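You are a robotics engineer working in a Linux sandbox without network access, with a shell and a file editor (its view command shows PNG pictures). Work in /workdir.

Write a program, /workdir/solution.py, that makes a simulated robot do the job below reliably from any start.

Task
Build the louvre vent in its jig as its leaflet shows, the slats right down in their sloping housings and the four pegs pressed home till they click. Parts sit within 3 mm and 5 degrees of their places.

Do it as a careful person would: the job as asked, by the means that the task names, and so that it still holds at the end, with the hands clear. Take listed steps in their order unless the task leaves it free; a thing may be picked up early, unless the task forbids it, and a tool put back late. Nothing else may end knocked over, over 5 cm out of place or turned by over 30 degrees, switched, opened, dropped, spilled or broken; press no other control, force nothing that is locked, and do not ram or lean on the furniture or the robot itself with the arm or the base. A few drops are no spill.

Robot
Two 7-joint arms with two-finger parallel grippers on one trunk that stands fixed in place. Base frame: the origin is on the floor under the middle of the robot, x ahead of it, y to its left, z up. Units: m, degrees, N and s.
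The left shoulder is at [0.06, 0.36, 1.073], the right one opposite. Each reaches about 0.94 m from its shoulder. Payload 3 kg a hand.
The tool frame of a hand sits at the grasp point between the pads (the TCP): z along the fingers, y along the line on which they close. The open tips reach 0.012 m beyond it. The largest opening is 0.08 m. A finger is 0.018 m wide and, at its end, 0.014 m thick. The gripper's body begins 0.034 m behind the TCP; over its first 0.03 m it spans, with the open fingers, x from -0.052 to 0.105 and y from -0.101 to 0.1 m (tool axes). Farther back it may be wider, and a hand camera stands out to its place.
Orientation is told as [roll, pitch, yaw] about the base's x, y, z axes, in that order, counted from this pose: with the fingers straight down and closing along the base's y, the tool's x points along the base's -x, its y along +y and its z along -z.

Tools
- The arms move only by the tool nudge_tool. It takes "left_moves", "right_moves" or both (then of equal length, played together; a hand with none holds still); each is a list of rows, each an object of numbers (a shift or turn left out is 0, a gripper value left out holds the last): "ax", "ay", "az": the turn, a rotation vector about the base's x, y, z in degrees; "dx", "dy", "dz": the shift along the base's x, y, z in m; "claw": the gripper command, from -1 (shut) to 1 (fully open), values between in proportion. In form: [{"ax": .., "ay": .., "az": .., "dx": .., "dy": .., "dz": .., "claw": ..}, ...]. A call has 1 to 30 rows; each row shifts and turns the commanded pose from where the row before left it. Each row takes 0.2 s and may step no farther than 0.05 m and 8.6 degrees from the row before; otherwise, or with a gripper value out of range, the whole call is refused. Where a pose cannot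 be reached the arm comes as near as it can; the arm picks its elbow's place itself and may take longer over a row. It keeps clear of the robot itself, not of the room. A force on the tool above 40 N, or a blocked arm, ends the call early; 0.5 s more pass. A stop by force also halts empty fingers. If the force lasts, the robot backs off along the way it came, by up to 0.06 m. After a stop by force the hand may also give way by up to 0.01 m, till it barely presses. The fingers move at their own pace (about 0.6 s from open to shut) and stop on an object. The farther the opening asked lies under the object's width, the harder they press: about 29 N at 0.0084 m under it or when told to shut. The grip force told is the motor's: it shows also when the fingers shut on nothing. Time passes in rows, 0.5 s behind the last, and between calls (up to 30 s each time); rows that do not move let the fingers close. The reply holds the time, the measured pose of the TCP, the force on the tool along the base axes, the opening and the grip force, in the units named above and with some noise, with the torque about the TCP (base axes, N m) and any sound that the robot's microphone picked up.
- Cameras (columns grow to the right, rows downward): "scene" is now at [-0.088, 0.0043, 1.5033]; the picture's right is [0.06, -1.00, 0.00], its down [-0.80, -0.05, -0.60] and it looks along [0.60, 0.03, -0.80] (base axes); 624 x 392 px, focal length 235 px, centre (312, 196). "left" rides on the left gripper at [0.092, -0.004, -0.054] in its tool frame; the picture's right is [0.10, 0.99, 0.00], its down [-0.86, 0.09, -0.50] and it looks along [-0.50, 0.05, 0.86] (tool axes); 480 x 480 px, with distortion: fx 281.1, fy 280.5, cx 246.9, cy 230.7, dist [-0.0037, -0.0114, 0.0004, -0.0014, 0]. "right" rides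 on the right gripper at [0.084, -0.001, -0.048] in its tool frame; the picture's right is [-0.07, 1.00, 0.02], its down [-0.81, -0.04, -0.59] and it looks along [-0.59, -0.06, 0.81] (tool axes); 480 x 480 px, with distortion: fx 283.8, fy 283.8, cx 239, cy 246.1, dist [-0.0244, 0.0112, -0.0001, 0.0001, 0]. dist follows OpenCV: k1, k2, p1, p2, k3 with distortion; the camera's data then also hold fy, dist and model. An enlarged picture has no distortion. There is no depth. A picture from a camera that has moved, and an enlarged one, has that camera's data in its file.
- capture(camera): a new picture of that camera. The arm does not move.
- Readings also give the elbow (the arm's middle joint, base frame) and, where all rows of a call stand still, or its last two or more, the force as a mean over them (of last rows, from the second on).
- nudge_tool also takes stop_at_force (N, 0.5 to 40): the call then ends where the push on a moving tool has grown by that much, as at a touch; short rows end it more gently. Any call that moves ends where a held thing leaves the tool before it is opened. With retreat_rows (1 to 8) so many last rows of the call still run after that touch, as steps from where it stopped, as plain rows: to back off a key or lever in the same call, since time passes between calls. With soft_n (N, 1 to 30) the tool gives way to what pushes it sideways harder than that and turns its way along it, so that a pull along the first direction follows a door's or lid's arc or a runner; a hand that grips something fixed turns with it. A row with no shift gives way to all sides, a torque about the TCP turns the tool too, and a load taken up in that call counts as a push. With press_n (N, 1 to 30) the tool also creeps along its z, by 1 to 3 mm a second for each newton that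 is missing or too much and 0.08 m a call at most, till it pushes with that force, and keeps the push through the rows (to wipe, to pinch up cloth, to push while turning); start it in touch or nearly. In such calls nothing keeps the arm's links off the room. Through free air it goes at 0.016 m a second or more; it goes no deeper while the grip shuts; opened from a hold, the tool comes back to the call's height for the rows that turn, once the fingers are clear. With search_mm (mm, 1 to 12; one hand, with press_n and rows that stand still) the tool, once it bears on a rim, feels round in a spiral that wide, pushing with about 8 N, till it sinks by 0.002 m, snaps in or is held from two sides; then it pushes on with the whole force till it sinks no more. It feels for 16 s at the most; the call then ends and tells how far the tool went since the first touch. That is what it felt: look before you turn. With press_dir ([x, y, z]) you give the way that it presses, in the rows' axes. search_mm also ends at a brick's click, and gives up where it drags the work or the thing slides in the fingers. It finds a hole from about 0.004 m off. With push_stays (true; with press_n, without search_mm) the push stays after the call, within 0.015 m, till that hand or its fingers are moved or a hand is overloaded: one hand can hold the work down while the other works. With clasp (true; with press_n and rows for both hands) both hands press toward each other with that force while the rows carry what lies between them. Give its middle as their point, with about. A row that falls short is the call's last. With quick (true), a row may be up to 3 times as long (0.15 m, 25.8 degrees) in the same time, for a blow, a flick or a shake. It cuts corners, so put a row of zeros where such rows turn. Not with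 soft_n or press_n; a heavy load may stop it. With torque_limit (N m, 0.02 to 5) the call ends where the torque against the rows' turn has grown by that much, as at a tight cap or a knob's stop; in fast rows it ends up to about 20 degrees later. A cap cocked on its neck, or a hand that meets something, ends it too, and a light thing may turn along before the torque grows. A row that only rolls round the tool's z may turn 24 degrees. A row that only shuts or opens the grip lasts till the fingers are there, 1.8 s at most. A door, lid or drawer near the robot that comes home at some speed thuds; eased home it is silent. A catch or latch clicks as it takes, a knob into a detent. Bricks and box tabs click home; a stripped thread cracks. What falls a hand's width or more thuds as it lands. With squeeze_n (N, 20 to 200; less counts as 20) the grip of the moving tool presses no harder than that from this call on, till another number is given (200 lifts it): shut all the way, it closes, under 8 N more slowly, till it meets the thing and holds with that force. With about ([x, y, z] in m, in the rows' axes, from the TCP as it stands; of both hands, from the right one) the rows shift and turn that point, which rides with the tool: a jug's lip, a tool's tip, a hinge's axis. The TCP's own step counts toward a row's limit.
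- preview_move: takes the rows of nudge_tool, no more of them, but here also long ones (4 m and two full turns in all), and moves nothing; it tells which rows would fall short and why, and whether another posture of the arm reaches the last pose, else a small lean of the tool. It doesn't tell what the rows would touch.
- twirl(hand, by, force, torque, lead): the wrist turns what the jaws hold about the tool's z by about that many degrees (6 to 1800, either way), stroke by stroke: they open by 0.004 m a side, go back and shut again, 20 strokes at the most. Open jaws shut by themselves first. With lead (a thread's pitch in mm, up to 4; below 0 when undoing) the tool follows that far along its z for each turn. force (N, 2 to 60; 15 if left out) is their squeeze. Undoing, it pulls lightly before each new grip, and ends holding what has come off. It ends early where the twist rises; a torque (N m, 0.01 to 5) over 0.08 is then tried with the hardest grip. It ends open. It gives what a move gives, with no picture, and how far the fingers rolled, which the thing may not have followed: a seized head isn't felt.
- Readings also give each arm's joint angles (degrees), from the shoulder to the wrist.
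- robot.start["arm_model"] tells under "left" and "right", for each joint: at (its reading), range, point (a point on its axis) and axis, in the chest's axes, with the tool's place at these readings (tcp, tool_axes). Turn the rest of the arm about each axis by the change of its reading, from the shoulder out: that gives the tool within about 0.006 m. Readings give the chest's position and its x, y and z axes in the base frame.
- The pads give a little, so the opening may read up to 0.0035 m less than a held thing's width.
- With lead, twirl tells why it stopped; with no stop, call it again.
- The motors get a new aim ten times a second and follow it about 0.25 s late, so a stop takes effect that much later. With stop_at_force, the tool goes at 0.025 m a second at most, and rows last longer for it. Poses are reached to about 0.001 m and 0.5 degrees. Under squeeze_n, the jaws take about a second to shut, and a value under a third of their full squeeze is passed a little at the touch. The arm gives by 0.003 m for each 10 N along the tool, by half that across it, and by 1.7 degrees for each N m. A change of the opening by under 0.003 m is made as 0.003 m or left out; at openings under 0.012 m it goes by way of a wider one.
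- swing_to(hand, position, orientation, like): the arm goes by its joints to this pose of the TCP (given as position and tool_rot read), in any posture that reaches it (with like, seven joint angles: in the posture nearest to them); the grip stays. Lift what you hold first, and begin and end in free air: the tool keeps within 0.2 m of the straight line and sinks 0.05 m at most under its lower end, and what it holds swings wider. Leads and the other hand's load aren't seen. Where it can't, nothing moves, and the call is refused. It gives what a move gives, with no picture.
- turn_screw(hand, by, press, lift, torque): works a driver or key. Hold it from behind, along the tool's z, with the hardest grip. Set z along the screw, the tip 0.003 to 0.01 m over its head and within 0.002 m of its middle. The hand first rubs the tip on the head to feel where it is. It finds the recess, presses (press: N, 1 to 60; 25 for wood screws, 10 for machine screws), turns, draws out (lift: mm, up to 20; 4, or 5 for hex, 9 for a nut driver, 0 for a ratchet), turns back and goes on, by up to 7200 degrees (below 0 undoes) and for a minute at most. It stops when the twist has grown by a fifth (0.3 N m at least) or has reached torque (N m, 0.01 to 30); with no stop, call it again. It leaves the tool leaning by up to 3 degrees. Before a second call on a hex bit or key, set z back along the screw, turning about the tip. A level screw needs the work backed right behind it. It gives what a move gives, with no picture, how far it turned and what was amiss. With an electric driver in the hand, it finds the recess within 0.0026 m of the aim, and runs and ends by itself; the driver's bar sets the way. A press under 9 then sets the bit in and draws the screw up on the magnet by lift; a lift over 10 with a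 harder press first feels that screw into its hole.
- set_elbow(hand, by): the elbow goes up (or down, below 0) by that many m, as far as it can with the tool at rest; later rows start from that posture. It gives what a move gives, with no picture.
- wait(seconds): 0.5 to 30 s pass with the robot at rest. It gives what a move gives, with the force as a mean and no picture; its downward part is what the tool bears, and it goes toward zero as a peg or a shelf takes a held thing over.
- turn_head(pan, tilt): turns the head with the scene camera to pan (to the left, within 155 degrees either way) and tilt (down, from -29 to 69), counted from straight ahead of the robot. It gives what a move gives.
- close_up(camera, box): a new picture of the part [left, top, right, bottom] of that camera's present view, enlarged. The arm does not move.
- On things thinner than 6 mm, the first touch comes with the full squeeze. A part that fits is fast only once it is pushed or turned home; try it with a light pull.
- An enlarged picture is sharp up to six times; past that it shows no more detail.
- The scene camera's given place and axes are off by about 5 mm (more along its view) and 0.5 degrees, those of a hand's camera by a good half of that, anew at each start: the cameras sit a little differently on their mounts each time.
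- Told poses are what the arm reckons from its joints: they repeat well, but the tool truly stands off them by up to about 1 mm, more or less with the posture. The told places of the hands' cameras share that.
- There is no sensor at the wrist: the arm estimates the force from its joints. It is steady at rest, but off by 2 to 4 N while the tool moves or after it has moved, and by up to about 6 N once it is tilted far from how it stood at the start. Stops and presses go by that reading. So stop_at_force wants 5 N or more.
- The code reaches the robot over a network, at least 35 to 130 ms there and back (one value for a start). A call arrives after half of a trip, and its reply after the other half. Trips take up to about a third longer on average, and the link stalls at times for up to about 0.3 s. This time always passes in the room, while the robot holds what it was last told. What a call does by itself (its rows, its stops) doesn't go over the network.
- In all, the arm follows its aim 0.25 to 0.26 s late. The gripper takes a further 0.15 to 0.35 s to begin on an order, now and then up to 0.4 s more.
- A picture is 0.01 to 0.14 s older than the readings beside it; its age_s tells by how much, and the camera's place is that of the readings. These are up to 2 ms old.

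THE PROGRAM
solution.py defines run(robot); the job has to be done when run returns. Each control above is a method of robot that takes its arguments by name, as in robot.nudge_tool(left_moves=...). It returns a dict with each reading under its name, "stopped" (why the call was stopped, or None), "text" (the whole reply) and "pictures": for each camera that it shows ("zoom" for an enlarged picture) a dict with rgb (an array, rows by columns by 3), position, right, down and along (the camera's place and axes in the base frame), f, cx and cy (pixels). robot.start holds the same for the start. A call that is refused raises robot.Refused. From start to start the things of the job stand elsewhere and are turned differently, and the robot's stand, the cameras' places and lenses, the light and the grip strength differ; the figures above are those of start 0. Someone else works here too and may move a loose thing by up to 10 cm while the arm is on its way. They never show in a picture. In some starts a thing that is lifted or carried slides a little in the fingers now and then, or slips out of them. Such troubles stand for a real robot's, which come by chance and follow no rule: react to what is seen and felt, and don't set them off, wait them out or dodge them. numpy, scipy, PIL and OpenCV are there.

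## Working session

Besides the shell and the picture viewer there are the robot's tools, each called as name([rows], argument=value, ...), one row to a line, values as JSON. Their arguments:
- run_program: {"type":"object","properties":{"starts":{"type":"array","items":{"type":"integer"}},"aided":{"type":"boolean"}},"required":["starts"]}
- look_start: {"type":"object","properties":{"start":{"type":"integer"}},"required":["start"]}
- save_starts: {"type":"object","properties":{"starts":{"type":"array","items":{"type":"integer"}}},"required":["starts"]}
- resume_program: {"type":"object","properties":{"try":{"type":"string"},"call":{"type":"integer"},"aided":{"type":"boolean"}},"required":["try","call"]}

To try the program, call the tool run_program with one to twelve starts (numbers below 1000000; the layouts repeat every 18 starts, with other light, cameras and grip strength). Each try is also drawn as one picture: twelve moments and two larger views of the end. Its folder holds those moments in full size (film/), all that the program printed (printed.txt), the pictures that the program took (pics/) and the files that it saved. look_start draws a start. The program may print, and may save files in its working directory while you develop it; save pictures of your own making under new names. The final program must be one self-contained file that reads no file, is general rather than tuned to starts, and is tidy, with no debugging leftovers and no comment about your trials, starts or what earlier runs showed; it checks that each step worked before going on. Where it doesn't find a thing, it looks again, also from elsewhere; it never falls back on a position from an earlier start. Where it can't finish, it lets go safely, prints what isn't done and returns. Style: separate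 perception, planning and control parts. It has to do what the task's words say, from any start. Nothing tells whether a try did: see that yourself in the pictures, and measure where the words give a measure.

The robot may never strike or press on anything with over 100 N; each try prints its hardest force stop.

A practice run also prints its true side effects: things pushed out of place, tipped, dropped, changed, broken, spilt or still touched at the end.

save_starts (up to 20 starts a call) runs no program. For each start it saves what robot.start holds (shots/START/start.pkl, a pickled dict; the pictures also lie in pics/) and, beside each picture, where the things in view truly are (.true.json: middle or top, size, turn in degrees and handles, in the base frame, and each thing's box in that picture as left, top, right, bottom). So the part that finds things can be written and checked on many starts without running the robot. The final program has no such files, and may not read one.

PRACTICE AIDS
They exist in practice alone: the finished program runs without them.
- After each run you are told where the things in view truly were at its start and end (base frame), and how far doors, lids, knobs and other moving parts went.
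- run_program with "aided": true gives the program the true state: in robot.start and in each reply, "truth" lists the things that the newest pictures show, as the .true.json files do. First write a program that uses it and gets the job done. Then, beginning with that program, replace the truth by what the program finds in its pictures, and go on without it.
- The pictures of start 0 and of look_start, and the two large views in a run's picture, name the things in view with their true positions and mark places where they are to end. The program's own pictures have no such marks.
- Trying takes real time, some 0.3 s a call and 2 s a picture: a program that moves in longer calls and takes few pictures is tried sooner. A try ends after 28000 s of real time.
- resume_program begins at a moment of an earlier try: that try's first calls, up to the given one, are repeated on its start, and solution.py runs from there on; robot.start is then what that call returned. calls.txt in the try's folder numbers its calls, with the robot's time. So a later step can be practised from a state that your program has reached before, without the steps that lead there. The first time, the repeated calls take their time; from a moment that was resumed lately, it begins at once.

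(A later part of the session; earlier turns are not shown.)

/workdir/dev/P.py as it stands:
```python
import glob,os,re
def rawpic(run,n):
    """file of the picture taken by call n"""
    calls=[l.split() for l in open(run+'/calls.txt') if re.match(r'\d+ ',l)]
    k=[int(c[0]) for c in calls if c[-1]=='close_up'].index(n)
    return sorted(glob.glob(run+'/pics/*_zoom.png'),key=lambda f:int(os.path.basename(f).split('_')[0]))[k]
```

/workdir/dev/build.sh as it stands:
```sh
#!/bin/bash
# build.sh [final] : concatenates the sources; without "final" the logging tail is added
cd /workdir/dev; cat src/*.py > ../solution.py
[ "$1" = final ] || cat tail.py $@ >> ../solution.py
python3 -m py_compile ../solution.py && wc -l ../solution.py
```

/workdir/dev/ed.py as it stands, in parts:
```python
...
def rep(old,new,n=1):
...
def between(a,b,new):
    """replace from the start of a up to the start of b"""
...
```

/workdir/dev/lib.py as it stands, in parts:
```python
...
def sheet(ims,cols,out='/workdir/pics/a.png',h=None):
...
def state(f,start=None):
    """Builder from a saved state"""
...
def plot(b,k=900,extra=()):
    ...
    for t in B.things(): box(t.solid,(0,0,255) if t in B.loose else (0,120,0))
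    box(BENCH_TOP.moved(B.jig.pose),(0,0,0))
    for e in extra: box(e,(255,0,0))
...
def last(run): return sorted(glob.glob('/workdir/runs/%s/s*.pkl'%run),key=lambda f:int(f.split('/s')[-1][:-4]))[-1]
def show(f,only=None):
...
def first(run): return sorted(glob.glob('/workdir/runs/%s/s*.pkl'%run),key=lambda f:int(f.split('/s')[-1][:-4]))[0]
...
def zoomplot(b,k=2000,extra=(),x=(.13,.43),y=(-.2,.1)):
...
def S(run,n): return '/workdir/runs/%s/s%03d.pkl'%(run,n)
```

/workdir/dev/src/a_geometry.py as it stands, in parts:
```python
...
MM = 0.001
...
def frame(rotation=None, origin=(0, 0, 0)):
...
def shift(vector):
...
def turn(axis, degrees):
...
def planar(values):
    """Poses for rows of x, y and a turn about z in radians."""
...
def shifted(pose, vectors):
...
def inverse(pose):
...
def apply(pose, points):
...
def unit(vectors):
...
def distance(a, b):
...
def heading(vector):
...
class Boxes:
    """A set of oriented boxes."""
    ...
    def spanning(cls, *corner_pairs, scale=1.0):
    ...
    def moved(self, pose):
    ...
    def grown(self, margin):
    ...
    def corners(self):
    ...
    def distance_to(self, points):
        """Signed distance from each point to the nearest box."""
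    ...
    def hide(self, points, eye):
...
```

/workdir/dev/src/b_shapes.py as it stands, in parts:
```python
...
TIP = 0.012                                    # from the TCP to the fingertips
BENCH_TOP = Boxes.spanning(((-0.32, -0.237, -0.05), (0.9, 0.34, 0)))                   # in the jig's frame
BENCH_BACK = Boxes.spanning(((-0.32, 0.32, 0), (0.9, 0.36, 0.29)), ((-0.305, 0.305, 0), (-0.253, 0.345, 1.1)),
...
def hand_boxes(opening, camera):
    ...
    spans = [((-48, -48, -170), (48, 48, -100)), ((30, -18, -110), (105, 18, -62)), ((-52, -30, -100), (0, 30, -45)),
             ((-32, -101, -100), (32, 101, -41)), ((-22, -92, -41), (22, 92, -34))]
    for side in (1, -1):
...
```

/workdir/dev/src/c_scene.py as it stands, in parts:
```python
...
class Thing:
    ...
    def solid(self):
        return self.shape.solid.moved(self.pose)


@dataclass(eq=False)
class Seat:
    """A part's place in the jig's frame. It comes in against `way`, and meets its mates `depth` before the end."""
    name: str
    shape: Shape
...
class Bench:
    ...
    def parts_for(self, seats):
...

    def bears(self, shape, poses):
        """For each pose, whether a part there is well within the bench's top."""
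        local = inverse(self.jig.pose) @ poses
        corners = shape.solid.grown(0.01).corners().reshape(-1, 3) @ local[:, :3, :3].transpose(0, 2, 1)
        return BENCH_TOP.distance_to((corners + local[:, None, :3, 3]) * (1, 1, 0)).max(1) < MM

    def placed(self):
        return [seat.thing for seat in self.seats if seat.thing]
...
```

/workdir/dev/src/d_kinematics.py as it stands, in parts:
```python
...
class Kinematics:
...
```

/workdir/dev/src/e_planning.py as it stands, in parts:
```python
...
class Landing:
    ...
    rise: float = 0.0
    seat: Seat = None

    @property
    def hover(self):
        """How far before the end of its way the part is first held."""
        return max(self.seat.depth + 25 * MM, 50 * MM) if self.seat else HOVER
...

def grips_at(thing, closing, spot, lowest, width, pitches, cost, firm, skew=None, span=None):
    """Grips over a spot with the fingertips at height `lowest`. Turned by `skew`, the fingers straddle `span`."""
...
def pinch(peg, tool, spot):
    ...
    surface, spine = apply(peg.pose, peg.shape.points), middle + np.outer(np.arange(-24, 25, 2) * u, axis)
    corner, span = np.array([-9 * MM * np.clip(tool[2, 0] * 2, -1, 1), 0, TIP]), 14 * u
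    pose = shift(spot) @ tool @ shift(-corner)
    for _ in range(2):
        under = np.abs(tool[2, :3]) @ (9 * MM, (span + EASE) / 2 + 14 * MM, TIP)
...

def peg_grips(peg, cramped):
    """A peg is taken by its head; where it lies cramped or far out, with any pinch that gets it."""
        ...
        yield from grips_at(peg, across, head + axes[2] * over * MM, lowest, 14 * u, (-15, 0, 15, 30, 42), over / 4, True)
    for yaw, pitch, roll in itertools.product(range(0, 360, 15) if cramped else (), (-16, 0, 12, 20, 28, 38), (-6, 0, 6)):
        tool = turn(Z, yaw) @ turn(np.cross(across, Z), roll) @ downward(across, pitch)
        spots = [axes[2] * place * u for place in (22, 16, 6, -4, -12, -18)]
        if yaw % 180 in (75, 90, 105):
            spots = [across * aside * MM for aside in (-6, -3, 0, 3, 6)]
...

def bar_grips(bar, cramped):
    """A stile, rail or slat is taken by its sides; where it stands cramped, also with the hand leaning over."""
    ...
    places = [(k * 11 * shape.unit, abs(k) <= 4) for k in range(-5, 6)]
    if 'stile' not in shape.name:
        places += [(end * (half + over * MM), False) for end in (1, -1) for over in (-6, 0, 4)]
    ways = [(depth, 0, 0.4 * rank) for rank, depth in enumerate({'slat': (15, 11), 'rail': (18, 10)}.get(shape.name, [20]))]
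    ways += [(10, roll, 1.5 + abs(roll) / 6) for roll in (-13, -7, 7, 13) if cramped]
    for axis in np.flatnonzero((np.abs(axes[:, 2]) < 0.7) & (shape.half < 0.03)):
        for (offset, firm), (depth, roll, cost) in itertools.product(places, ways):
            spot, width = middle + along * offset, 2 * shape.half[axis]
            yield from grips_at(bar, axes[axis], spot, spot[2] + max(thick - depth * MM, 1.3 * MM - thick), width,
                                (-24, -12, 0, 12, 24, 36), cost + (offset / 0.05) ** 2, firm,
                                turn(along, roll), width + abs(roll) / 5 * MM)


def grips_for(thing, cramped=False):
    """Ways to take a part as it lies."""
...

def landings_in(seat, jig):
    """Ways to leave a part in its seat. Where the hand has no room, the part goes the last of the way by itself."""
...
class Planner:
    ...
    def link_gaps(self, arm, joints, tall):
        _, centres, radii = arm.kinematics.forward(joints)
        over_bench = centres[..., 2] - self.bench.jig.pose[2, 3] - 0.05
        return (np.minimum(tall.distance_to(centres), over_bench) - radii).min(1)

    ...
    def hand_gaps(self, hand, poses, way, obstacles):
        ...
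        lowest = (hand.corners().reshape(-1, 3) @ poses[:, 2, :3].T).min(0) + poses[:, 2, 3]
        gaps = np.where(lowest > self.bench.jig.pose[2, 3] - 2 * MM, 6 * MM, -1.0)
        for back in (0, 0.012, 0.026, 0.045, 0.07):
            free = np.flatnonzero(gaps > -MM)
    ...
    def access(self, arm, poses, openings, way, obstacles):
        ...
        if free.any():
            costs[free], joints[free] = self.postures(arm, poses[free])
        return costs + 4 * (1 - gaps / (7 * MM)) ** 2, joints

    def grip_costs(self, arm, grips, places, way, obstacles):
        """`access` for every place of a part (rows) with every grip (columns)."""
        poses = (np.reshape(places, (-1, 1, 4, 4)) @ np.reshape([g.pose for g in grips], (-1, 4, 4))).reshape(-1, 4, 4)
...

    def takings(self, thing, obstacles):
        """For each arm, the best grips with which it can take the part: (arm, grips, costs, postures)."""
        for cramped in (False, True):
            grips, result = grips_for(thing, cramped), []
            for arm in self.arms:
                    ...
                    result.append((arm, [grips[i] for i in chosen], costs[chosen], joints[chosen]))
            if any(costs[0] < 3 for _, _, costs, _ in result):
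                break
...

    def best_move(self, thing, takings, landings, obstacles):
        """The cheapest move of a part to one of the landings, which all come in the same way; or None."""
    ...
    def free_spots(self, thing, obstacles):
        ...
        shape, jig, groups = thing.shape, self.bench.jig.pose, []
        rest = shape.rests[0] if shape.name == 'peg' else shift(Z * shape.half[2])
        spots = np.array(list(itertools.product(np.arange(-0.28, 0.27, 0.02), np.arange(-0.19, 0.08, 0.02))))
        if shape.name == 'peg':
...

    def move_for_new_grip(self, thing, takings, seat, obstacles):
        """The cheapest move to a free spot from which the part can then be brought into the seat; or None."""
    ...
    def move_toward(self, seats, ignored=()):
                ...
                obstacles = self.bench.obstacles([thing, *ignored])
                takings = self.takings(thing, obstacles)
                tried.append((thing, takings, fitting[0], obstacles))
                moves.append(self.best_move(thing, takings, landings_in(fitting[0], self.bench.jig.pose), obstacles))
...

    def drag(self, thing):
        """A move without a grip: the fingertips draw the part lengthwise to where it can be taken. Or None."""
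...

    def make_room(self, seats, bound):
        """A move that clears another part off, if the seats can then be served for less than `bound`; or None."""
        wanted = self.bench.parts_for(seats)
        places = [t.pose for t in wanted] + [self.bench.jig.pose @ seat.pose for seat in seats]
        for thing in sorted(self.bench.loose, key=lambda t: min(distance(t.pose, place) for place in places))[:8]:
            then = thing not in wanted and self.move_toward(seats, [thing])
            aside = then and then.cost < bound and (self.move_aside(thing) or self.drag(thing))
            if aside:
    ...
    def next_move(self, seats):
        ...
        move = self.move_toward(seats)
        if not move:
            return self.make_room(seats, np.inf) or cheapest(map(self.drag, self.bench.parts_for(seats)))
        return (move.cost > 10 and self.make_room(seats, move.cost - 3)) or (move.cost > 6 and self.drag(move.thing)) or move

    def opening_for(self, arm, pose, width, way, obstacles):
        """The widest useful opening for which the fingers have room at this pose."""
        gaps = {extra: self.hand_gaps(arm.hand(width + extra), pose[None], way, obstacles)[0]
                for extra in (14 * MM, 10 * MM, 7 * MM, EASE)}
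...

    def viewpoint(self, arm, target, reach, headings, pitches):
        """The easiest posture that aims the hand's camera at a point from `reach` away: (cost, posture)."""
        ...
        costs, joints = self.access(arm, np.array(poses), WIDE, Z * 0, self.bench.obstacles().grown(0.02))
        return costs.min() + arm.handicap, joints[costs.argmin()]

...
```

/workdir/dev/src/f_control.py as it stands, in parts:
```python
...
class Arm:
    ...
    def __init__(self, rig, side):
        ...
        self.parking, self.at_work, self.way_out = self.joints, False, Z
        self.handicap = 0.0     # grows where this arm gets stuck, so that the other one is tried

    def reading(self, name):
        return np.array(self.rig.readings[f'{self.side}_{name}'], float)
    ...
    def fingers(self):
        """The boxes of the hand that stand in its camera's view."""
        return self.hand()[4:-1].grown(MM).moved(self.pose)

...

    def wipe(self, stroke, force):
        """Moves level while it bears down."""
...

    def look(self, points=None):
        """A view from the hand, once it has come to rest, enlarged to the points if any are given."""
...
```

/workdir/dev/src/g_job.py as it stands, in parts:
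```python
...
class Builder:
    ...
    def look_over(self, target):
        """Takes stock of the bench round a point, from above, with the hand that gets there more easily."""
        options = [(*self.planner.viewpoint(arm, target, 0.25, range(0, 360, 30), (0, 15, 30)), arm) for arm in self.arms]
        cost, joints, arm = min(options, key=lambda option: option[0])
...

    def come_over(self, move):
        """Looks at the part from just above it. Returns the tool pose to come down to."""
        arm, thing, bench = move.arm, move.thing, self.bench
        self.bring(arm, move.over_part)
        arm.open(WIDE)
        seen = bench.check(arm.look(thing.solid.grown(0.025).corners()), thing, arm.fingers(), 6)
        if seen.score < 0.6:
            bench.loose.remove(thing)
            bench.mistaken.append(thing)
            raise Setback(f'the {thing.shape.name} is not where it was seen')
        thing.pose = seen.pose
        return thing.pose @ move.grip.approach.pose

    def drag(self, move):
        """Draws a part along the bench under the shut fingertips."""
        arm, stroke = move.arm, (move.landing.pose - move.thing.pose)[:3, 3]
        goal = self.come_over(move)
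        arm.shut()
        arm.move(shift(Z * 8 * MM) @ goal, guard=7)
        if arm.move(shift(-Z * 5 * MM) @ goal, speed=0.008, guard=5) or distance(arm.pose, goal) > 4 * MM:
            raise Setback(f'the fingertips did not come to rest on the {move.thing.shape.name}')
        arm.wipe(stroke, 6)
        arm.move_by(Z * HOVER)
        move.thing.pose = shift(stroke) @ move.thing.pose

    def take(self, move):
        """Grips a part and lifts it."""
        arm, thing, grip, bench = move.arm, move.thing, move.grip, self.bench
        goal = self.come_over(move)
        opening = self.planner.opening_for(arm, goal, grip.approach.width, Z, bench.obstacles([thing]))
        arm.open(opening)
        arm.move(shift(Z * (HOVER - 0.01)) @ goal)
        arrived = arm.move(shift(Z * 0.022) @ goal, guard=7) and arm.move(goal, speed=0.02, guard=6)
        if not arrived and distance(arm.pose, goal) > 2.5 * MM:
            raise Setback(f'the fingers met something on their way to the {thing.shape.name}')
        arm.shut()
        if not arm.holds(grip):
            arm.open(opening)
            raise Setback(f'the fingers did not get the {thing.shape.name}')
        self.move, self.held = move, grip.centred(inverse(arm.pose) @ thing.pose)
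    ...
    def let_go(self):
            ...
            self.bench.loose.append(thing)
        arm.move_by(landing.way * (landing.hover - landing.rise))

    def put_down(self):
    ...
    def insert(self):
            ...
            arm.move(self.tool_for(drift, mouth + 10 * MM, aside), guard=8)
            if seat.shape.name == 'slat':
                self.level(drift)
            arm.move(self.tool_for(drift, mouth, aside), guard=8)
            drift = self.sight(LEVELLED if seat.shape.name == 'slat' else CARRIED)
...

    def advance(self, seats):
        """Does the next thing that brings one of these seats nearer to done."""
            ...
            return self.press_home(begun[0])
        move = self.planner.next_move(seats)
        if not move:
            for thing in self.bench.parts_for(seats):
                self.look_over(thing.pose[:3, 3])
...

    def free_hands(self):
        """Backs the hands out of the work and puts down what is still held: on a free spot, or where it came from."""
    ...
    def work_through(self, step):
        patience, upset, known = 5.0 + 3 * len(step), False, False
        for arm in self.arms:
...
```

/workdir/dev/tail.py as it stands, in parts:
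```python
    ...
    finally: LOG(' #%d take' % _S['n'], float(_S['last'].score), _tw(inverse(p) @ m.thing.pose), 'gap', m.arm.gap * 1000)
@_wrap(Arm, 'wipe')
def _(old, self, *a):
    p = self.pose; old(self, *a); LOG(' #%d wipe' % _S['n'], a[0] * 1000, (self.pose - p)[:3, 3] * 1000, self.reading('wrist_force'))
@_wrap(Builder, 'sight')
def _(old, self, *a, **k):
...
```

View /workdir/pics/a.png

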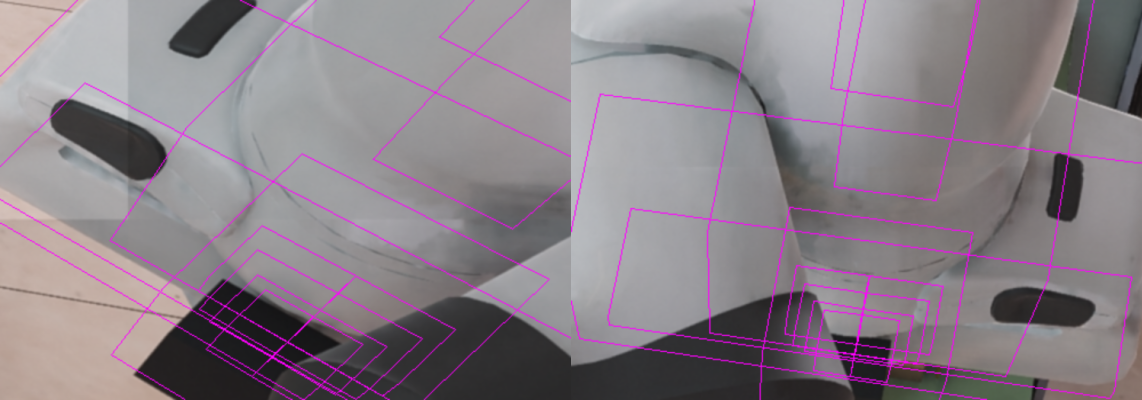

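```bash
cd /workdir && sed -i "s#glob.glob('/workdir/runs/\*_start%s/truth.jsonl'%sys.argv\[1\])#glob.glob('/workdir/runs/%s/truth.jsonl'%(sys.argv[1] if '_' in sys.argv[1] else '*_start'+sys.argv[1]))#" dev/T && for x in 019_start13:602 019_start13:639 019_start6:376 019_start8:203 017_start6:296 017_start6:346 022_start6:259 024_start7:456 024_start8:234 025_start7:409; do r=${x%:*}; n=${x#*:}; w=$(awk -v n=$n '/PLAN/{k=substr($1,2)+0; if(k<n) w=$5} END{print w}' runs/$r/log.txt); echo "$x $w: $(dev/T $r $w $((n-2)) $((n+12)))"; grep -E "^ *$n[: .]" runs/$r/calls.txt | cut -c1-60; done
```

```text
019_start13:602 peg: #600 peg -189 -180 5 y166 t85; #601 peg -188 -180 75 y166 t85; #602 peg -141 -137 5 y140 t84
602 847.7 s swing_to
019_start13:639 peg: #638 peg -189 -179 75 y139 t84; #639 peg -11 -202 5 y155 t85; #640 peg -11 -203 5 y154 t84
639 905.6 s swing_to
019_start6:376 slat: #374 slat -5 -109 105 y174 t41; #375 slat -135 -66 176 y49 t55; #376 slat -233 18 18 y-46 t0
376 499.8 s swing_to
019_start8:203 slat: #202 slat 210 16 24 y-9 t0; #203 slat 211 17 26 y-9 t2
203 289.4 s swing_to
017_start6:296 rail: #296 rail 53 -187 20 y4 t0
296 426.2 s nudge_tool
017_start6:346 rail: #346 rail -169 -191 20 y13 t0
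346 494.9 s nudge_tool
022_start6:259 slat: #259 slat 218 96 23 y0 t0
259 354.2 s nudge_tool
024_start7:456 slat: #455 slat -119 -150 19 y-44 t0; #456 slat -119 -149 19 y-43 t1; #457 slat -119 -149 19 y-43 t0
456 680.1 s nudge_tool
024_start8:234 slat: #233 slat 211 17 23 y-9 t0; #234 slat 211 17 27 y-9 t3
234 318.2 s nudge_tool
025_start7:409 slat: #408 slat -127 -88 94 y-130 t54; #409 slat -181 -21 4 y-177 t90
409 614.4 s close_up
```

```bash
cd /workdir && ls runs/025_start7/film | tail -4; echo "import glob;F=sorted(glob.glob('/workdir/runs/025_start7/film/*'));sheet([cv2.imread(f) for f in F[-2:]],2,h=420)" | dev/R
```

```text
08_318s.png
09_402s.png
10_525s.png
11_639s.png
```

View /workdir/pics/a.png

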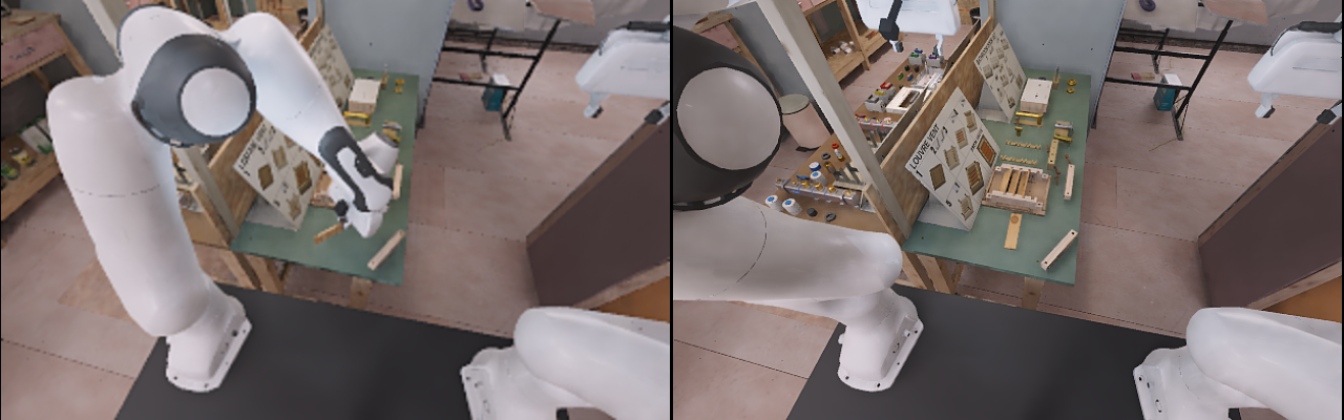

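```bash
cd /workdir/dev && python3 - <<'EOF'
from ed import *
rep("""             ((-32, -101, -100), (32, 101, -41)), ((-22, -92, -41), (22, 92, -34))]""",
"""             ((-32, -60, -100), (32, 60, -60)), ((-22, -101, -100), (22, 101, -41)), ((-20, -92, -41), (20, 92, -34))]""")
rep("self.hand()[4:-1]","self.hand()[5:-1]")
rep("""BENCH_TOP = Boxes.spanning(((-0.32, -0.237, -0.05), (0.9, 0.34, 0)))                   # in the jig's frame""",
"""FRONT = -0.237                                 # the bench's front edge; the bench is given in the jig's frame
BENCH = Boxes.spanning(((-0.32, FRONT, -0.7), (0.9, 0.34, 0)))""")
rep("BENCH_TOP","BENCH",2)
# ---- grips in three grades
rep("def peg_grips(peg, cramped):","def peg_grips(peg, effort):")
rep("""    for yaw, pitch, roll in itertools.product(range(0, 360, 15) if cramped else (), (-16, 0, 12, 20, 28, 38), (-6, 0, 6)):
""","""    turns = ([()], [range(0, 360, 15), (-16, 0, 12, 20, 28, 38), (-6, 0, 6)],
             [range(0, 360, 5), (-8, 4, 12, 16, 20, 24, 28, 33, 38, 45), (-10, -5, 0, 5, 10)])[effort]
    for yaw, pitch, roll in itertools.product(*turns):
""")
rep("if yaw % 180 in (75, 90, 105):","if 75 <= yaw % 180 <= 105:")
rep("def bar_grips(bar, cramped):","def bar_grips(bar, effort):")
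rep("for roll in (-13, -7, 7, 13) if cramped]","for roll in (-13, -7, 7, 13, -19, -3, 3, 19)[:4 * effort]]")
between("def grips_for(thing, cramped=False):","def landings_in(",'''def grips_for(thing, effort=0):
    """Ways to take a part as it lies; with an effort of 1 or 2, more and more awkward ones as well."""
    return list((peg_grips if thing.shape.name == 'peg' else bar_grips)(thing, effort))


def touches_for(thing, direction, hand, level):
    """Ways to set the shut fingertips down just behind a part, so as to push it in this direction."""
    tools, costs, across = [], [], np.cross(Z, direction)
    for degrees, pitch, aside in itertools.product(range(0, 360, 15), (-16, 0, 12, 20, 28, 38), (-1, 0, 1)):
        tool = turn(Z, degrees) @ downward(across, pitch)
        breadth = np.abs(across @ tool[:3, :2]) @ (9 * MM - abs(pitch) / 6 * MM, 14 * MM)
        spot = thing.pose[:3, 3] - direction * (thing.shape.half.max() + 0.03) + across * aside * (breadth - 3 * MM)
        tools.append(shift(spot) @ tool @ shift(-low_point(tool)))
        tools[-1][2, 3] = level + 1.3 * MM + np.abs(tool[2, :3]) @ (9 * MM, 0, TIP)
        costs.append((pitch / 40) ** 2 + abs(aside) / 2 + abs(np.sin(np.radians(2 * degrees))))
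    tools = np.array(tools)
    for _ in range(5):
        tools[:, :3, 3] += np.outer(hand.gaps(tools, thing.solid) - 2.5 * MM, direction)
    return [Grip(inverse(thing.pose) @ tool, 0.0, cost, False) for tool, cost in zip(tools, costs)]


''')
rep("""    corner, span = np.array([-9 * MM * np.clip(tool[2, 0] * 2, -1, 1), 0, TIP]), 14 * u
    pose = shift(spot) @ tool @ shift(-corner)
""","""    pose, span = shift(spot) @ tool @ shift(-low_point(tool)), 14 * u
""")
rep("def grips_at(",'''def low_point(tool):
    """The middle of that part of the fingertips which comes nearest to the bench, in the tool frame."""
    return np.array([-9 * MM * np.clip(2 * tool[2, 0], -1, 1), 0, TIP])


def grips_at(''')
rep("""        for cramped in (False, True):
            grips, result = grips_for(thing, cramped), []""","""        for effort, enough in enumerate((3, 9, np.inf)):
            grips, result = grips_for(thing, effort), []""")
rep("""            if any(costs[0] < 3 for _, _, costs, _ in result):""","""            if effort == most or any(costs[0] < enough for _, _, costs, _ in result):""")
rep("def takings(self, thing, obstacles):","def takings(self, thing, obstacles, most=2):")
between("    def drag(self, thing):","    def make_room(",'''    def sweep(self, thing):
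        """A move without a grip: the fingertips push the part along the bench to where it can be taken. Or None."""
        obstacles, level, options = self.bench.obstacles([thing]), self.bench.jig.pose[2, 3], []
        along = thing.pose[:3, thing.shape.half.argmax()]

        def taking_cost(pose):
            takings = self.takings(Thing(thing.shape, pose), obstacles, 1)
            return min((costs[0] for _, _, costs, _ in takings), default=np.inf)

        worthwhile = taking_cost(thing.pose) - 3
        for degrees in range(0, 360, 90 if thing.shape.name == 'peg' else 180) if abs(along[2]) < 0.3 else ():
            direction = unit(apply(turn(Z, degrees), along) * (1, 1, 0))
            path = shifted(thing.pose, np.outer(np.arange(9) * 0.01, direction))
            gaps = thing.shape.core.gaps(shift(Z * 3 * MM) @ path, obstacles)
            free = (gaps > min(gaps[0] - 4 * MM, 0)) & self.bench.bears(thing.shape, path, 0.03)
            path = path[:1 + np.cumprod(free[1:]).sum()]
            for arm in self.arms:
                touches = touches_for(thing, direction, arm.hand(0.0), level)
                costs, joints = self.grip_costs(arm, touches, path, Z, obstacles)
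                costs = np.maximum.accumulate(costs) + [touch.cost + bool(degrees % 180) for touch in touches]
                for k in np.flatnonzero(np.isfinite(costs).any(1))[:0:-3]:
                    i, later = costs[k].argmin(), taking_cost(path[k])
                    over = self.backed_off(arm, joints[0, i], Z * HOVER)
                    if later < worthwhile and over is not None:
                        options.append(Move(costs[k, i] + later, arm, thing, touches[i], Landing(path[k], Z), over, over))
        return cheapest(options)

''')
rep("self.move_aside(thing) or self.drag(thing)","self.move_aside(thing) or self.sweep(thing)")
between("        if not move:\n            return self.make_room(seats, np.inf)","    def opening_for(",'''        if not move:
            return self.make_room(seats, np.inf) or cheapest(map(self.sweep, self.bench.parts_for(seats)))
        if move.cost > 10 and move.thing.shape.name != 'peg':
            return self.make_room(seats, move.cost - 3) or move
        return cheapest([move, move.cost > 12 and self.sweep(move.thing)])

''')
rep("""    def bears(self, shape, poses):""","""    def bears(self, shape, poses, margin=0.01):""")
rep("shape.solid.grown(0.01).corners().reshape(-1, 3) @ local","shape.solid.grown(margin).corners().reshape(-1, 3) @ local")
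# ---- standing a fallen bar up at the bench's edge
rep("""        over_bench = centres[..., 2] - self.bench.jig.pose[2, 3] - 0.05
        return (np.minimum(tall.distance_to(centres), over_bench) - radii).min(1)""",
"""        over_floor = centres[..., 2] - self.bench.jig.pose[2, 3] + 0.12
        laden = BENCH.moved(shift(Z * 0.05) @ self.bench.jig.pose)
        return (np.minimum((tall + laden).distance_to(centres), over_floor) - radii).min(1)""")
rep("""        gaps = np.where(lowest > self.bench.jig.pose[2, 3] - 2 * MM, 6 * MM, -1.0)
""","""        jig = self.bench.jig.pose
        gaps = np.where(lowest > jig[2, 3] - 2 * MM, 6 * MM, -1.0)
        beyond = (inverse(jig) @ poses)[:, 1, 3] < FRONT
        if beyond.any():
            gaps[beyond] = np.maximum(gaps[beyond], hand.gaps(poses[beyond], BENCH.moved(jig), 0.012) - 6 * MM)
""")
rep("""    seat: Seat = None

    @property
    def hover""","""    seat: Seat = None
    exit: np.ndarray = None     # how the hand gets clear before it rises, where a finger is under the part

    @property
    def hover""")
rep("    def move_for_new_grip(self, thing, takings, seat, obstacles):",'''    def move_to_right(self, thing, obstacles):
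        """A move that gives a fallen bar a quarter turn: held by one end, it is set down over the bench's edge."""
        shape, jig = thing.shape, self.bench.jig.pose
        length = shape.half.argmax()
        rests = shape.odd_rests[:2] if thing.pose[2, 2] < -0.7 else shape.rests[-1:]
        if shape.name == 'slat':
            rests = rests + [rests[0] @ turn(X, 180)]
        places = [(x, FRONT + shape.half[length] - overhang, (k + (length == 0) / 2) * np.pi)
                  for x in np.arange(-0.26, 0.2, 0.04) for overhang in (0.028, 0.04) for k in (0, 1)]
        poses = np.concatenate([jig @ planar(np.array(places)) @ rest for rest in rests])
        landings = [Landing(pose, Z, exit=jig[:3, 1] * -0.05) for pose in poses[shape.solid.gaps(poses, obstacles) > 0.02]]
        grips = [grip for grip in grips_for(thing) if abs(grip.pose[length, 3]) > 0.8 * shape.half[length]]
        takings = self.takings_with(grips, thing, obstacles)
        return self.best_move(thing, takings, landings, obstacles) if landings else None

    def move_for_new_grip(self, thing, takings, seat, obstacles):''')
between("    def takings(self, thing, obstacles, most=2):","    def best_move(",'''    def takings_with(self, grips, thing, obstacles):
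        """For each arm, the best of these grips with which it can take the part: (arm, grips, costs, postures)."""
        result = []
        for arm in self.arms:
            (costs,), (joints,) = self.grip_costs(arm, [g.approach for g in grips], [thing.pose], Z, obstacles)
            costs = costs + [g.cost for g in grips] + (0 if arm.at_work else 0.3) + arm.handicap
            chosen = [i for rank, i in enumerate(np.argsort(costs))
                      if np.isfinite(costs[i]) and (rank < 50 or arm.can_guide(thing.shape, grips[i]))][:170]
            if chosen:
                result.append((arm, [grips[i] for i in chosen], costs[chosen], joints[chosen]))
        return result

    def takings(self, thing, obstacles, most=2):
        """`takings_with` the plain grips or, where none of them is easy, with the awkward ones too."""
        for effort, enough in enumerate((3, 9, np.inf)[:most + 1]):
            result = self.takings_with(grips_for(thing, effort), thing, obstacles)
            if any(costs[0] < enough for _, _, costs, _ in result):
                break
        return result

''')
rep("""    if 'stile' not in shape.name:
        places += [(end * (half + over * MM), False) for end in (1, -1) for over in (-6, 0, 4)]
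""","""    if 'stile' not in shape.name or bar.fallen:
        places += [(end * (half + over * MM), False) for end in (1, -1) for over in (-6, 0, 4)]
""")
rep("""            spot, width = middle + along * offset, 2 * shape.half[axis]
""","""            spot, width = middle + along * offset, 2 * shape.half[axis]
            if abs(offset) > half - 0.01 and axis == 2:
                spot, width = spot + axes[2] * shape.solid.poses[0, 2, 3], 2 * shape.solid.halves[0, 2]
""")
rep("""        return self.shape.solid.moved(self.pose)

""","""        return self.shape.solid.moved(self.pose)

    @property
    def fallen(self):
        return self.shape.name != 'peg' and self.pose[2, 2] < 0.5

""")
rep("""                takings = self.takings(thing, obstacles)
                tried.append(""","""                if thing.fallen:
                    moves.append(self.move_to_right(thing, obstacles))
                    continue
                takings = self.takings(thing, obstacles)
                tried.append(""")
rep("""            return self.make_room(seats, np.inf) or cheapest(map(self.sweep, self.bench.parts_for(seats)))
""","""            wanted = self.bench.parts_for(seats)
            return (self.make_room(seats, np.inf) or cheapest(self.move_aside(t) for t in wanted if t.fallen)
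                    or cheapest(map(self.sweep, wanted)))
""")
rep("""        rest = shape.rests[0] if shape.name == 'peg' else shift(Z * shape.half[2])
""","""        rest = max(shape.rests[-1:] + shape.odd_rests * thing.fallen, key=lambda rest: rest[2, :3] @ thing.pose[2, :3])
""")
rep("self.shape.name != 'peg' and self.pose[2, 2] < 0.5","self.shape.name != 'peg' and bool(self.pose[2, 2] < 0.5)")
# ---- seeing
rep("""        return costs.min() + arm.handicap, joints[costs.argmin()]""","""        cover, lifted = self.bench.cover(without), np.array([target + Z * 2 * MM])
        costs += [6 * cover.hide(lifted, (pose @ arm.camera)[:3, 3])[0] for pose in poses]
        return costs.min() + arm.handicap, joints[costs.argmin()]""")
rep("def viewpoint(self, arm, target, reach, headings, pitches):","def viewpoint(self, arm, target, reach, headings=range(0, 360, 30), pitches=(0, 15, 30), without=()):")
rep("self.planner.viewpoint(arm, target, 0.25, range(0, 360, 30), (0, 15, 30))","self.planner.viewpoint(arm, target, 0.25)")
between("    def come_over(self, move):","    def take(self, move):",'''    def come_over(self, move):
        """Looks at the part from just above it and, if need be, from elsewhere. Returns the tool pose to come down to."""
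        arm, thing, bench = move.arm, move.thing, self.bench

        def found_from(joints):
            self.bring(arm, joints)
            arm.open(WIDE)
            seen = bench.check(arm.look(thing.solid.grown(0.025).corners()), thing, arm.fingers(), 6)
            thing.pose = seen.pose if seen.score > 0.6 else thing.pose
            return seen.score > 0.6

        if not found_from(move.over_part):
            cost, elsewhere = self.planner.viewpoint(arm, thing.pose[:3, 3], 0.2, without=[thing])
            if not (np.isfinite(cost) and found_from(elsewhere)):
                bench.forget(thing)
                raise Setback(f'the {thing.shape.name} is not where it was seen')
            self.bring(arm, move.over_part)
        return thing.pose @ move.grip.approach.pose

    def come_down(self, move, goal):
        arm = move.arm
        arm.move(shift(Z * (HOVER - 0.01)) @ goal)
        arrived = arm.move(shift(Z * 0.022) @ goal, guard=7) and arm.move(goal, speed=0.02, guard=6)
        if not arrived and distance(arm.pose, goal) > 2.5 * MM:
            arm.misses.append(goal)
            raise Setback(f'the fingers met something on their way to the {move.thing.shape.name}')

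    def sweep(self, move):
        """Pushes a part along the bench with the shut fingertips, and looks where it has come to lie."""
        goal = self.come_over(move)
        move.arm.shut()
        self.come_down(move, goal)
        if not move.arm.move_by((move.landing.pose - move.thing.pose)[:3, 3] * (1, 1, 0), speed=0.015, guard=8):
            move.arm.misses.append(goal)
        move.arm.move_by(Z * HOVER)
        self.bench.loose.remove(move.thing)
        self.look_over(move.landing.pose[:3, 3])

''')
between("        arm.move(shift(Z * (HOVER - 0.01)) @ goal)\n        arrived = arm.move(shift(Z * 0.022) @ goal, guard=7) and arm.move(goal, speed=0.02, guard=6)\n        if not arrived and distance(arm.pose, goal) > 2.5 * MM:\n            raise","        arm.shut()\n        if not arm.holds","        self.come_down(move, goal)\n")
rep("""            arm.open(opening)
            raise Setback(f'the fingers did not get""","""            arm.open(opening)
            arm.misses.append(goal)
            raise Setback(f'the fingers did not get""")
rep("""        self.handicap = 0.0     # grows where this arm gets stuck, so that the other one is tried
""","""        self.handicap = 0.0     # grows where this arm gets stuck, so that the other one is tried
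        self.misses = []        # tool poses at which it has failed to get a part
""")
rep("""            costs[free], joints[free] = self.postures(arm, poses[free])
""","""            costs[free], joints[free] = self.postures(arm, poses[free])
        for miss in arm.misses:
            apart = np.linalg.norm(((poses - miss) * (1, 1, 1, 40))[:, :3], axis=(1, 2))
            costs += 3 * np.maximum(0, 1 - apart)
""")
rep("""    def placed(self):""","""    def forget(self, thing):
        \"\"\"Drops a loose part that has proved a false find; what misleads twice isn't believed again.\"\"\"
        self.loose.remove(thing)
        self.mistaken.append(thing)

    def placed(self):""")
rep("""        arm.move_by(landing.way * (landing.hover - landing.rise))
""","""        if landing.exit is not None:
            arm.move_by(landing.exit, speed=0.025)
        arm.move_by(landing.way * (landing.hover - landing.rise))
""")
rep("""                if seat.shape.name == 'slat':
                    drift = self.sight(CAUGHT)
""","""                if seat.shape.name == 'slat':
                    self.follow_part(CAUGHT)
""")
between("        move = self.planner.next_move(seats)\n        if not move:\n            for thing","    def free_hands(",'''        move = self.choose(seats)
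        if not move.grip.width:
            return self.sweep(move)
        self.take(move)
        if move.landing.seat:
            return self.insert()
        self.put_down()
        if move.landing.exit is not None or (move.thing.shape.name == 'peg' and not move.grip.firm):
            self.bench.loose.remove(move.thing)
            self.look_over(move.landing.pose[:3, 3])

''')
rep("""    def advance(self, seats):""",'''    def choose(self, seats):
        """The next move. Failing one, it looks more closely, and at last allows the clutter less room."""
        bench, move = self.bench, self.planner.next_move(seats)
        if not move:
            for thing in bench.parts_for(seats):
                self.look_over(thing.pose[:3, 3])
            self.look_closer(seats)
        for lower in (0, 6 * MM, 6 * MM) if not move else ():
            bench.clutter = bench.clutter.moved(shift(-Z * lower))
            if move := self.planner.next_move(seats):
                break
        if not move:
            for thing in bench.parts_for(seats):
                bench.forget(thing)
            raise Setback(f'there is no way to bring a part to the {seats[0].name}', weight=3)
        return move

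    def advance(self, seats):''')
rep("5.0 + 3 * len(step)","8.0 + 3 * len(step)")
s=open('tail.py').read()
i=s.index("@_wrap(Arm, 'wipe')"); j=s.index("@_wrap(Builder, 'sight')")
open('tail.py','w').write(s[:i]+s[j:])
between("    def wipe(self, stroke, force):","    def look(self, points=None):","")
s=open('lib.py').read().replace('BENCH_TOP','BENCH'); open('lib.py','w').write(s)
EOF
./build.sh; cat > /tmp/t.py <<'EOF'
b,m=show(last('025_start7')); print(m and (m.over_part,m.over_landing,m.grip.pose))
show(last('025_start11'))
show(S('025_start5',573),.319);show(S('025_start5',573),.272)
show(S('025_start1',604))
EOF
./R < /tmp/t.py
```

```text
2270 ../solution.py
1.2s ('slat', 'left', 0.2, 38.0, array([-0.181, -0.021]), array([-0.2 , -0.09]))
(array([ 29.67 ,  17.734,   6.   , 145.733,  -6.18 ,  16.679,  42.   ]), array([ 39.231,  20.531,   4.815, 140.289,  -4.958,  19.371,  46.5  ]), array([[-1.   ,  0.   , -0.001,  0.   ],
       [ 0.001, -0.   , -1.   ,  0.009],
       [ 0.   , -1.   , -0.   , -0.   ],
       [ 0.   ,  0.   ,  0.   ,  1.   ]]))
12.0s None
2.3s ('peg', 'left', 9.1, 14.0, array([ 0.318, -0.027]), array([ 0.04, -0.17]))
11.0s None
12.9s None
```

```bash
cd /workdir/dev && cat > /tmp/t.py <<'EOF'
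b=state(last('025_start7'));B=b.bench;P=b.planner;t=B.parts_for(B.open_seats())[0];ob=B.obstacles([t])
old=P.best_move
def bm(thing,takings,landings,ob):
    print(len(landings),[(a.side,len(g)) for a,g,_,_ in takings])
    for a,g,_,_ in takings:
        poses=np.array([l.pose@x.pose for l in landings for x in g]); gp=P.hand_gaps(a.hand(g[0].width+EASE),poses,Z,ob); print(a.side,'free',(gp>0).sum(),'of',len(gp))
        i,j=a.kinematics.solutions(poses[gp>0],5); s=a.kinematics.strain(j); lg=P.link_gaps(a,j,P.tall(a)); print(len(i),(s<9).sum(),((s<9)&(lg>.008)).sum(), len(i) and (j[s.argmin()],s.min(),lg[s<9].max(initial=-1)))
    return old(thing,takings,landings,ob)
P.best_move=bm; print(P.move_to_right(t,ob))
ims=[]
for f,x in ((last('025_start11'),.267),(S('025_start5',573),.272),(S('025_start1',604),.26)):
    b=state(f);B=b.bench;P=b.planner;H=inverse(B.jig.pose);t=[t for t in B.loose if abs((H@t.pose)[0,3]-x)<.012][0];ob=B.obstacles([t])
    g=grips_for(t,2); poses=np.array([t.pose@x.approach.pose for x in g]); ex=[]
    for a in b.arms:
        c,_=P.postures(a,poses); ok=np.flatnonzero(np.isfinite(c))
        if not len(ok): print(a.side,'no reach'); continue
        near=ob.near(t.pose[:3,3],.2); w=np.array([g[i].approach.width for i in ok]); gp=np.zeros(len(ok))
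        for W in np.unique(w): gp[w==W]=a.hand(W+EASE).gaps(poses[ok[w==W]],near)
        k=ok[gp.argmax()]; h=a.hand(g[k].approach.width+EASE)
        print(a.side,len(ok),'best gap %.1f'%(gp.max()*1000),'tilt %d'%np.degrees(np.arccos(-poses[k][2,2])),'min tilt %d'%np.degrees(np.arccos(-poses[ok][:,2,2].min()*.9999)),[round(h[[i]].gaps(poses[k],near)[0]*1000) for i in range(len(h.poses))]); ex.append(h[2:].moved(poses[k]))
    ims.append(zoomplot(b,1600,ex,x=(.1,.41),y=(-.25,.05)))
sheet(ims,3)
EOF
./R < /tmp/t.py
```

```text
None
left 305 best gap -5.0 tilt 22 min tilt 22 [30, 30, 8, 30, 14, 10, 1, -3, -5, 6, 0, 7, 13, 25, 30]
right 46 best gap -12.0 tilt 33 min tilt 33 [30, 30, -11, 13, 4, -1, -1, -6, -12, -3, 6, 15, 19, 15, 30]
left 809 best gap -9.2 tilt 22 min tilt 15 [30, 30, 0, 18, 8, 4, 17, 15, 12, 11, -6, -9, -8, 2, 30]
right 314 best gap -6.7 tilt 45 min tilt 24 [30, 30, 30, 30, 7, 3, 17, 28, 30, 30, -7, 2, 3, 11, 30]
left 1227 best gap -1.1 tilt 12 min tilt 10 [30, 30, 23, 23, -1, 0, 17, 17, 14, 13, 17, 16, 13, 11, 25]
right 66 best gap -2.1 tilt 45 min tilt 33 [30, 30, 30, 30, 2, -2, 20, 30, 30, 30, 4, 12, 13, 18, 30]
```

View /workdir/pics/a.png

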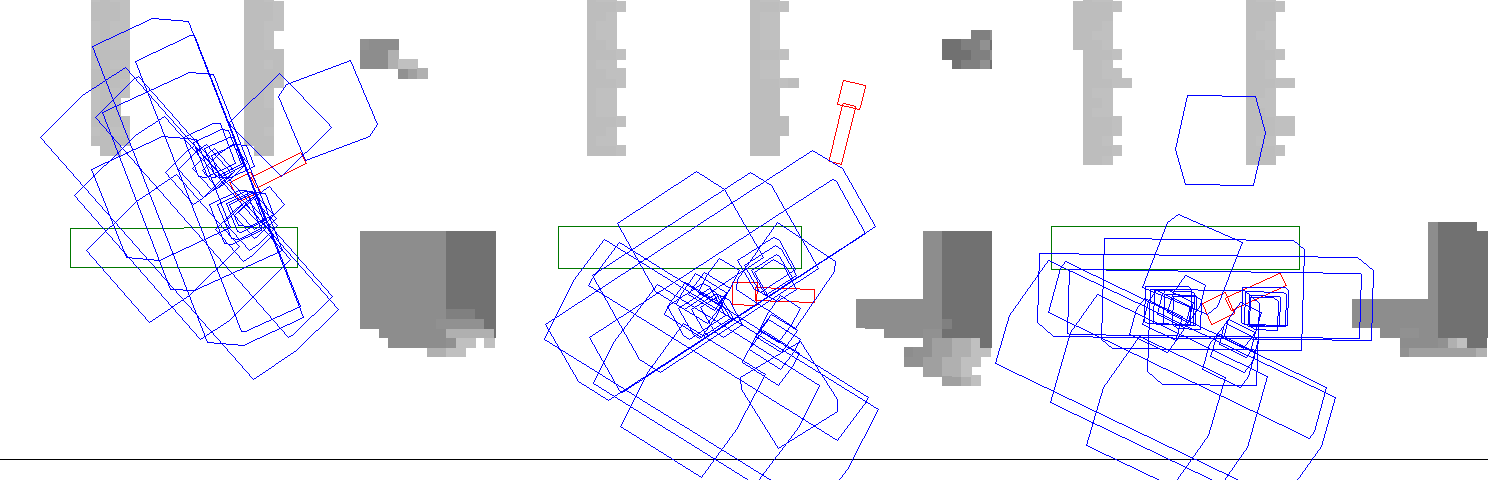

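```bash
cd /workdir/dev && cat P.py | head -20; ./L 11 take_in | tail -4; cat > /tmp/t.py <<'EOF'
r='025_start11';b=state(last(r));B=b.bench
ims=[]
for r,n,a in (('025_start11',548,0),('025_start5',589,0)):
    b=state(last(r));B=b.bench;H=inverse(B.jig.pose);print(B.scale,(H@B.fixtures['block'].pose)[:3,3]/B.scale,heading((H@B.fixtures['block'].pose)[:3,0]))
    n=max(int(f[-7:-4]) for f in glob.glob('/workdir/runs/%s/v*.jpg'%r) if int(f[-7:-4])<=n)
    ims.append(cv2.resize(V(r,n),None,fx=1.5,fy=1.5));print(n)
sheet(ims,2)
for d in sorted(glob.glob('/workdir/runs/02[2-5]*')):
    if glob.glob(d+'/s0*.pkl'):
        s=pickle.load(open(first(os.path.basename(d)),'rb'));H=inverse(s['jig'])
        if 'block' in s['fix']: print(d[-7:],round(s['scale'],3),((H@s['fix']['block'][1])[:2,3]/s['scale']*1000).round(1),sorted((((H@p)[:3,3]/s['scale']*1000).round(1).tolist() for n,p in s['loose'] if n=='slat'),key=lambda p:p[1])[::3])
EOF
./R < /tmp/t.py
```

```text
import glob,os,re
def rawpic(run,n):
    """file of the picture taken by call n"""
    calls=[l.split() for l in open(run+'/calls.txt') if re.match(r'\d+ ',l)]
    k=[int(c[0]) for c in calls if c[-1]=='close_up'].index(n)
    return sorted(glob.glob(run+'/pics/*_zoom.png'),key=lambda f:int(os.path.basename(f).split('_')[0]))[k]
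#534 take_in 0s missing {}
#537 take_in 0s missing {}
#544 take_in 0s missing {}
#547 take_in 0s missing {}
0.944583043329282 [ 0.228 -0.111  0.019] -179.94541305630594
547
1.0103969056440405 [ 0.213 -0.104  0.019] -0.019146864848876254
589
_start1 1.034 [ 207.7 -101.4] [[207.9, -36.0, 23.2], [208.2, 93.2, 23.1]]
_start3 1.005 [ 213.5 -104.4] [[214.1, -35.0, 23.3], [213.9, 75.4, 23.5]]
_start4 0.974 [ 220.  -107.7] [[218.8, -54.4, 23.2], [217.1, 79.6, 23.2]]
_start6 1.018 [ 210.8 -103.1] [[211.3, -35.5, 23.2], [211.4, 93.6, 23.1]]
_start0 0.999 [ 215. -105.] [[216.3, -16.4, 23.2], [215.5, 94.1, 23.1]]
_start1 1.033 [ 207.8 -101.4] [[207.9, -35.9, 23.3], [208.3, 93.2, 23.1]]
_start7 1.025 [ 209.5 -102.5] [[209.7, -35.6, 23.2], [208.9, 93.3, 23.5]]
_start8 0.95 [ 226.1 -110.4] [[226.6, -33.1, 22.7], [226.0, 95.5, 23.0]]
_start9 1.062 [202.  -98.8] [[202.0, -36.7, 23.2], [201.9, 92.2, 23.4]]
_start0 0.998 [ 214.8 -105. ] [[216.0, -16.4, 23.1], [215.4, 94.1, 23.1]]
_start1 1.034 [ 207.7 -101.5] [[208.2, -36.0, 23.2], [208.3, 93.2, 23.1]]
start11 0.945 [ 227.5 -110.9] [[227.7, -33.1, 23.1], [227.8, 96.1, 23.1]]
_start2 1.037 [ 207.1 -101.1] [[204.6, -64.6, 23.1], [207.7, 93.2, 23.0]]
_start5 1.01 [ 212.7 -103.8] [[212.6, -35.1, 23.3], [212.3, 93.7, 23.4]]
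_start7 1.025 [ 209.4 -102.4] [[209.6, -35.6, 23.2], [209.6, 93.4, 23.2]]
_start9 1.062 [202.  -98.7] [[201.9, -36.6, 23.3], [202.2, 92.4, 23.3]]
```

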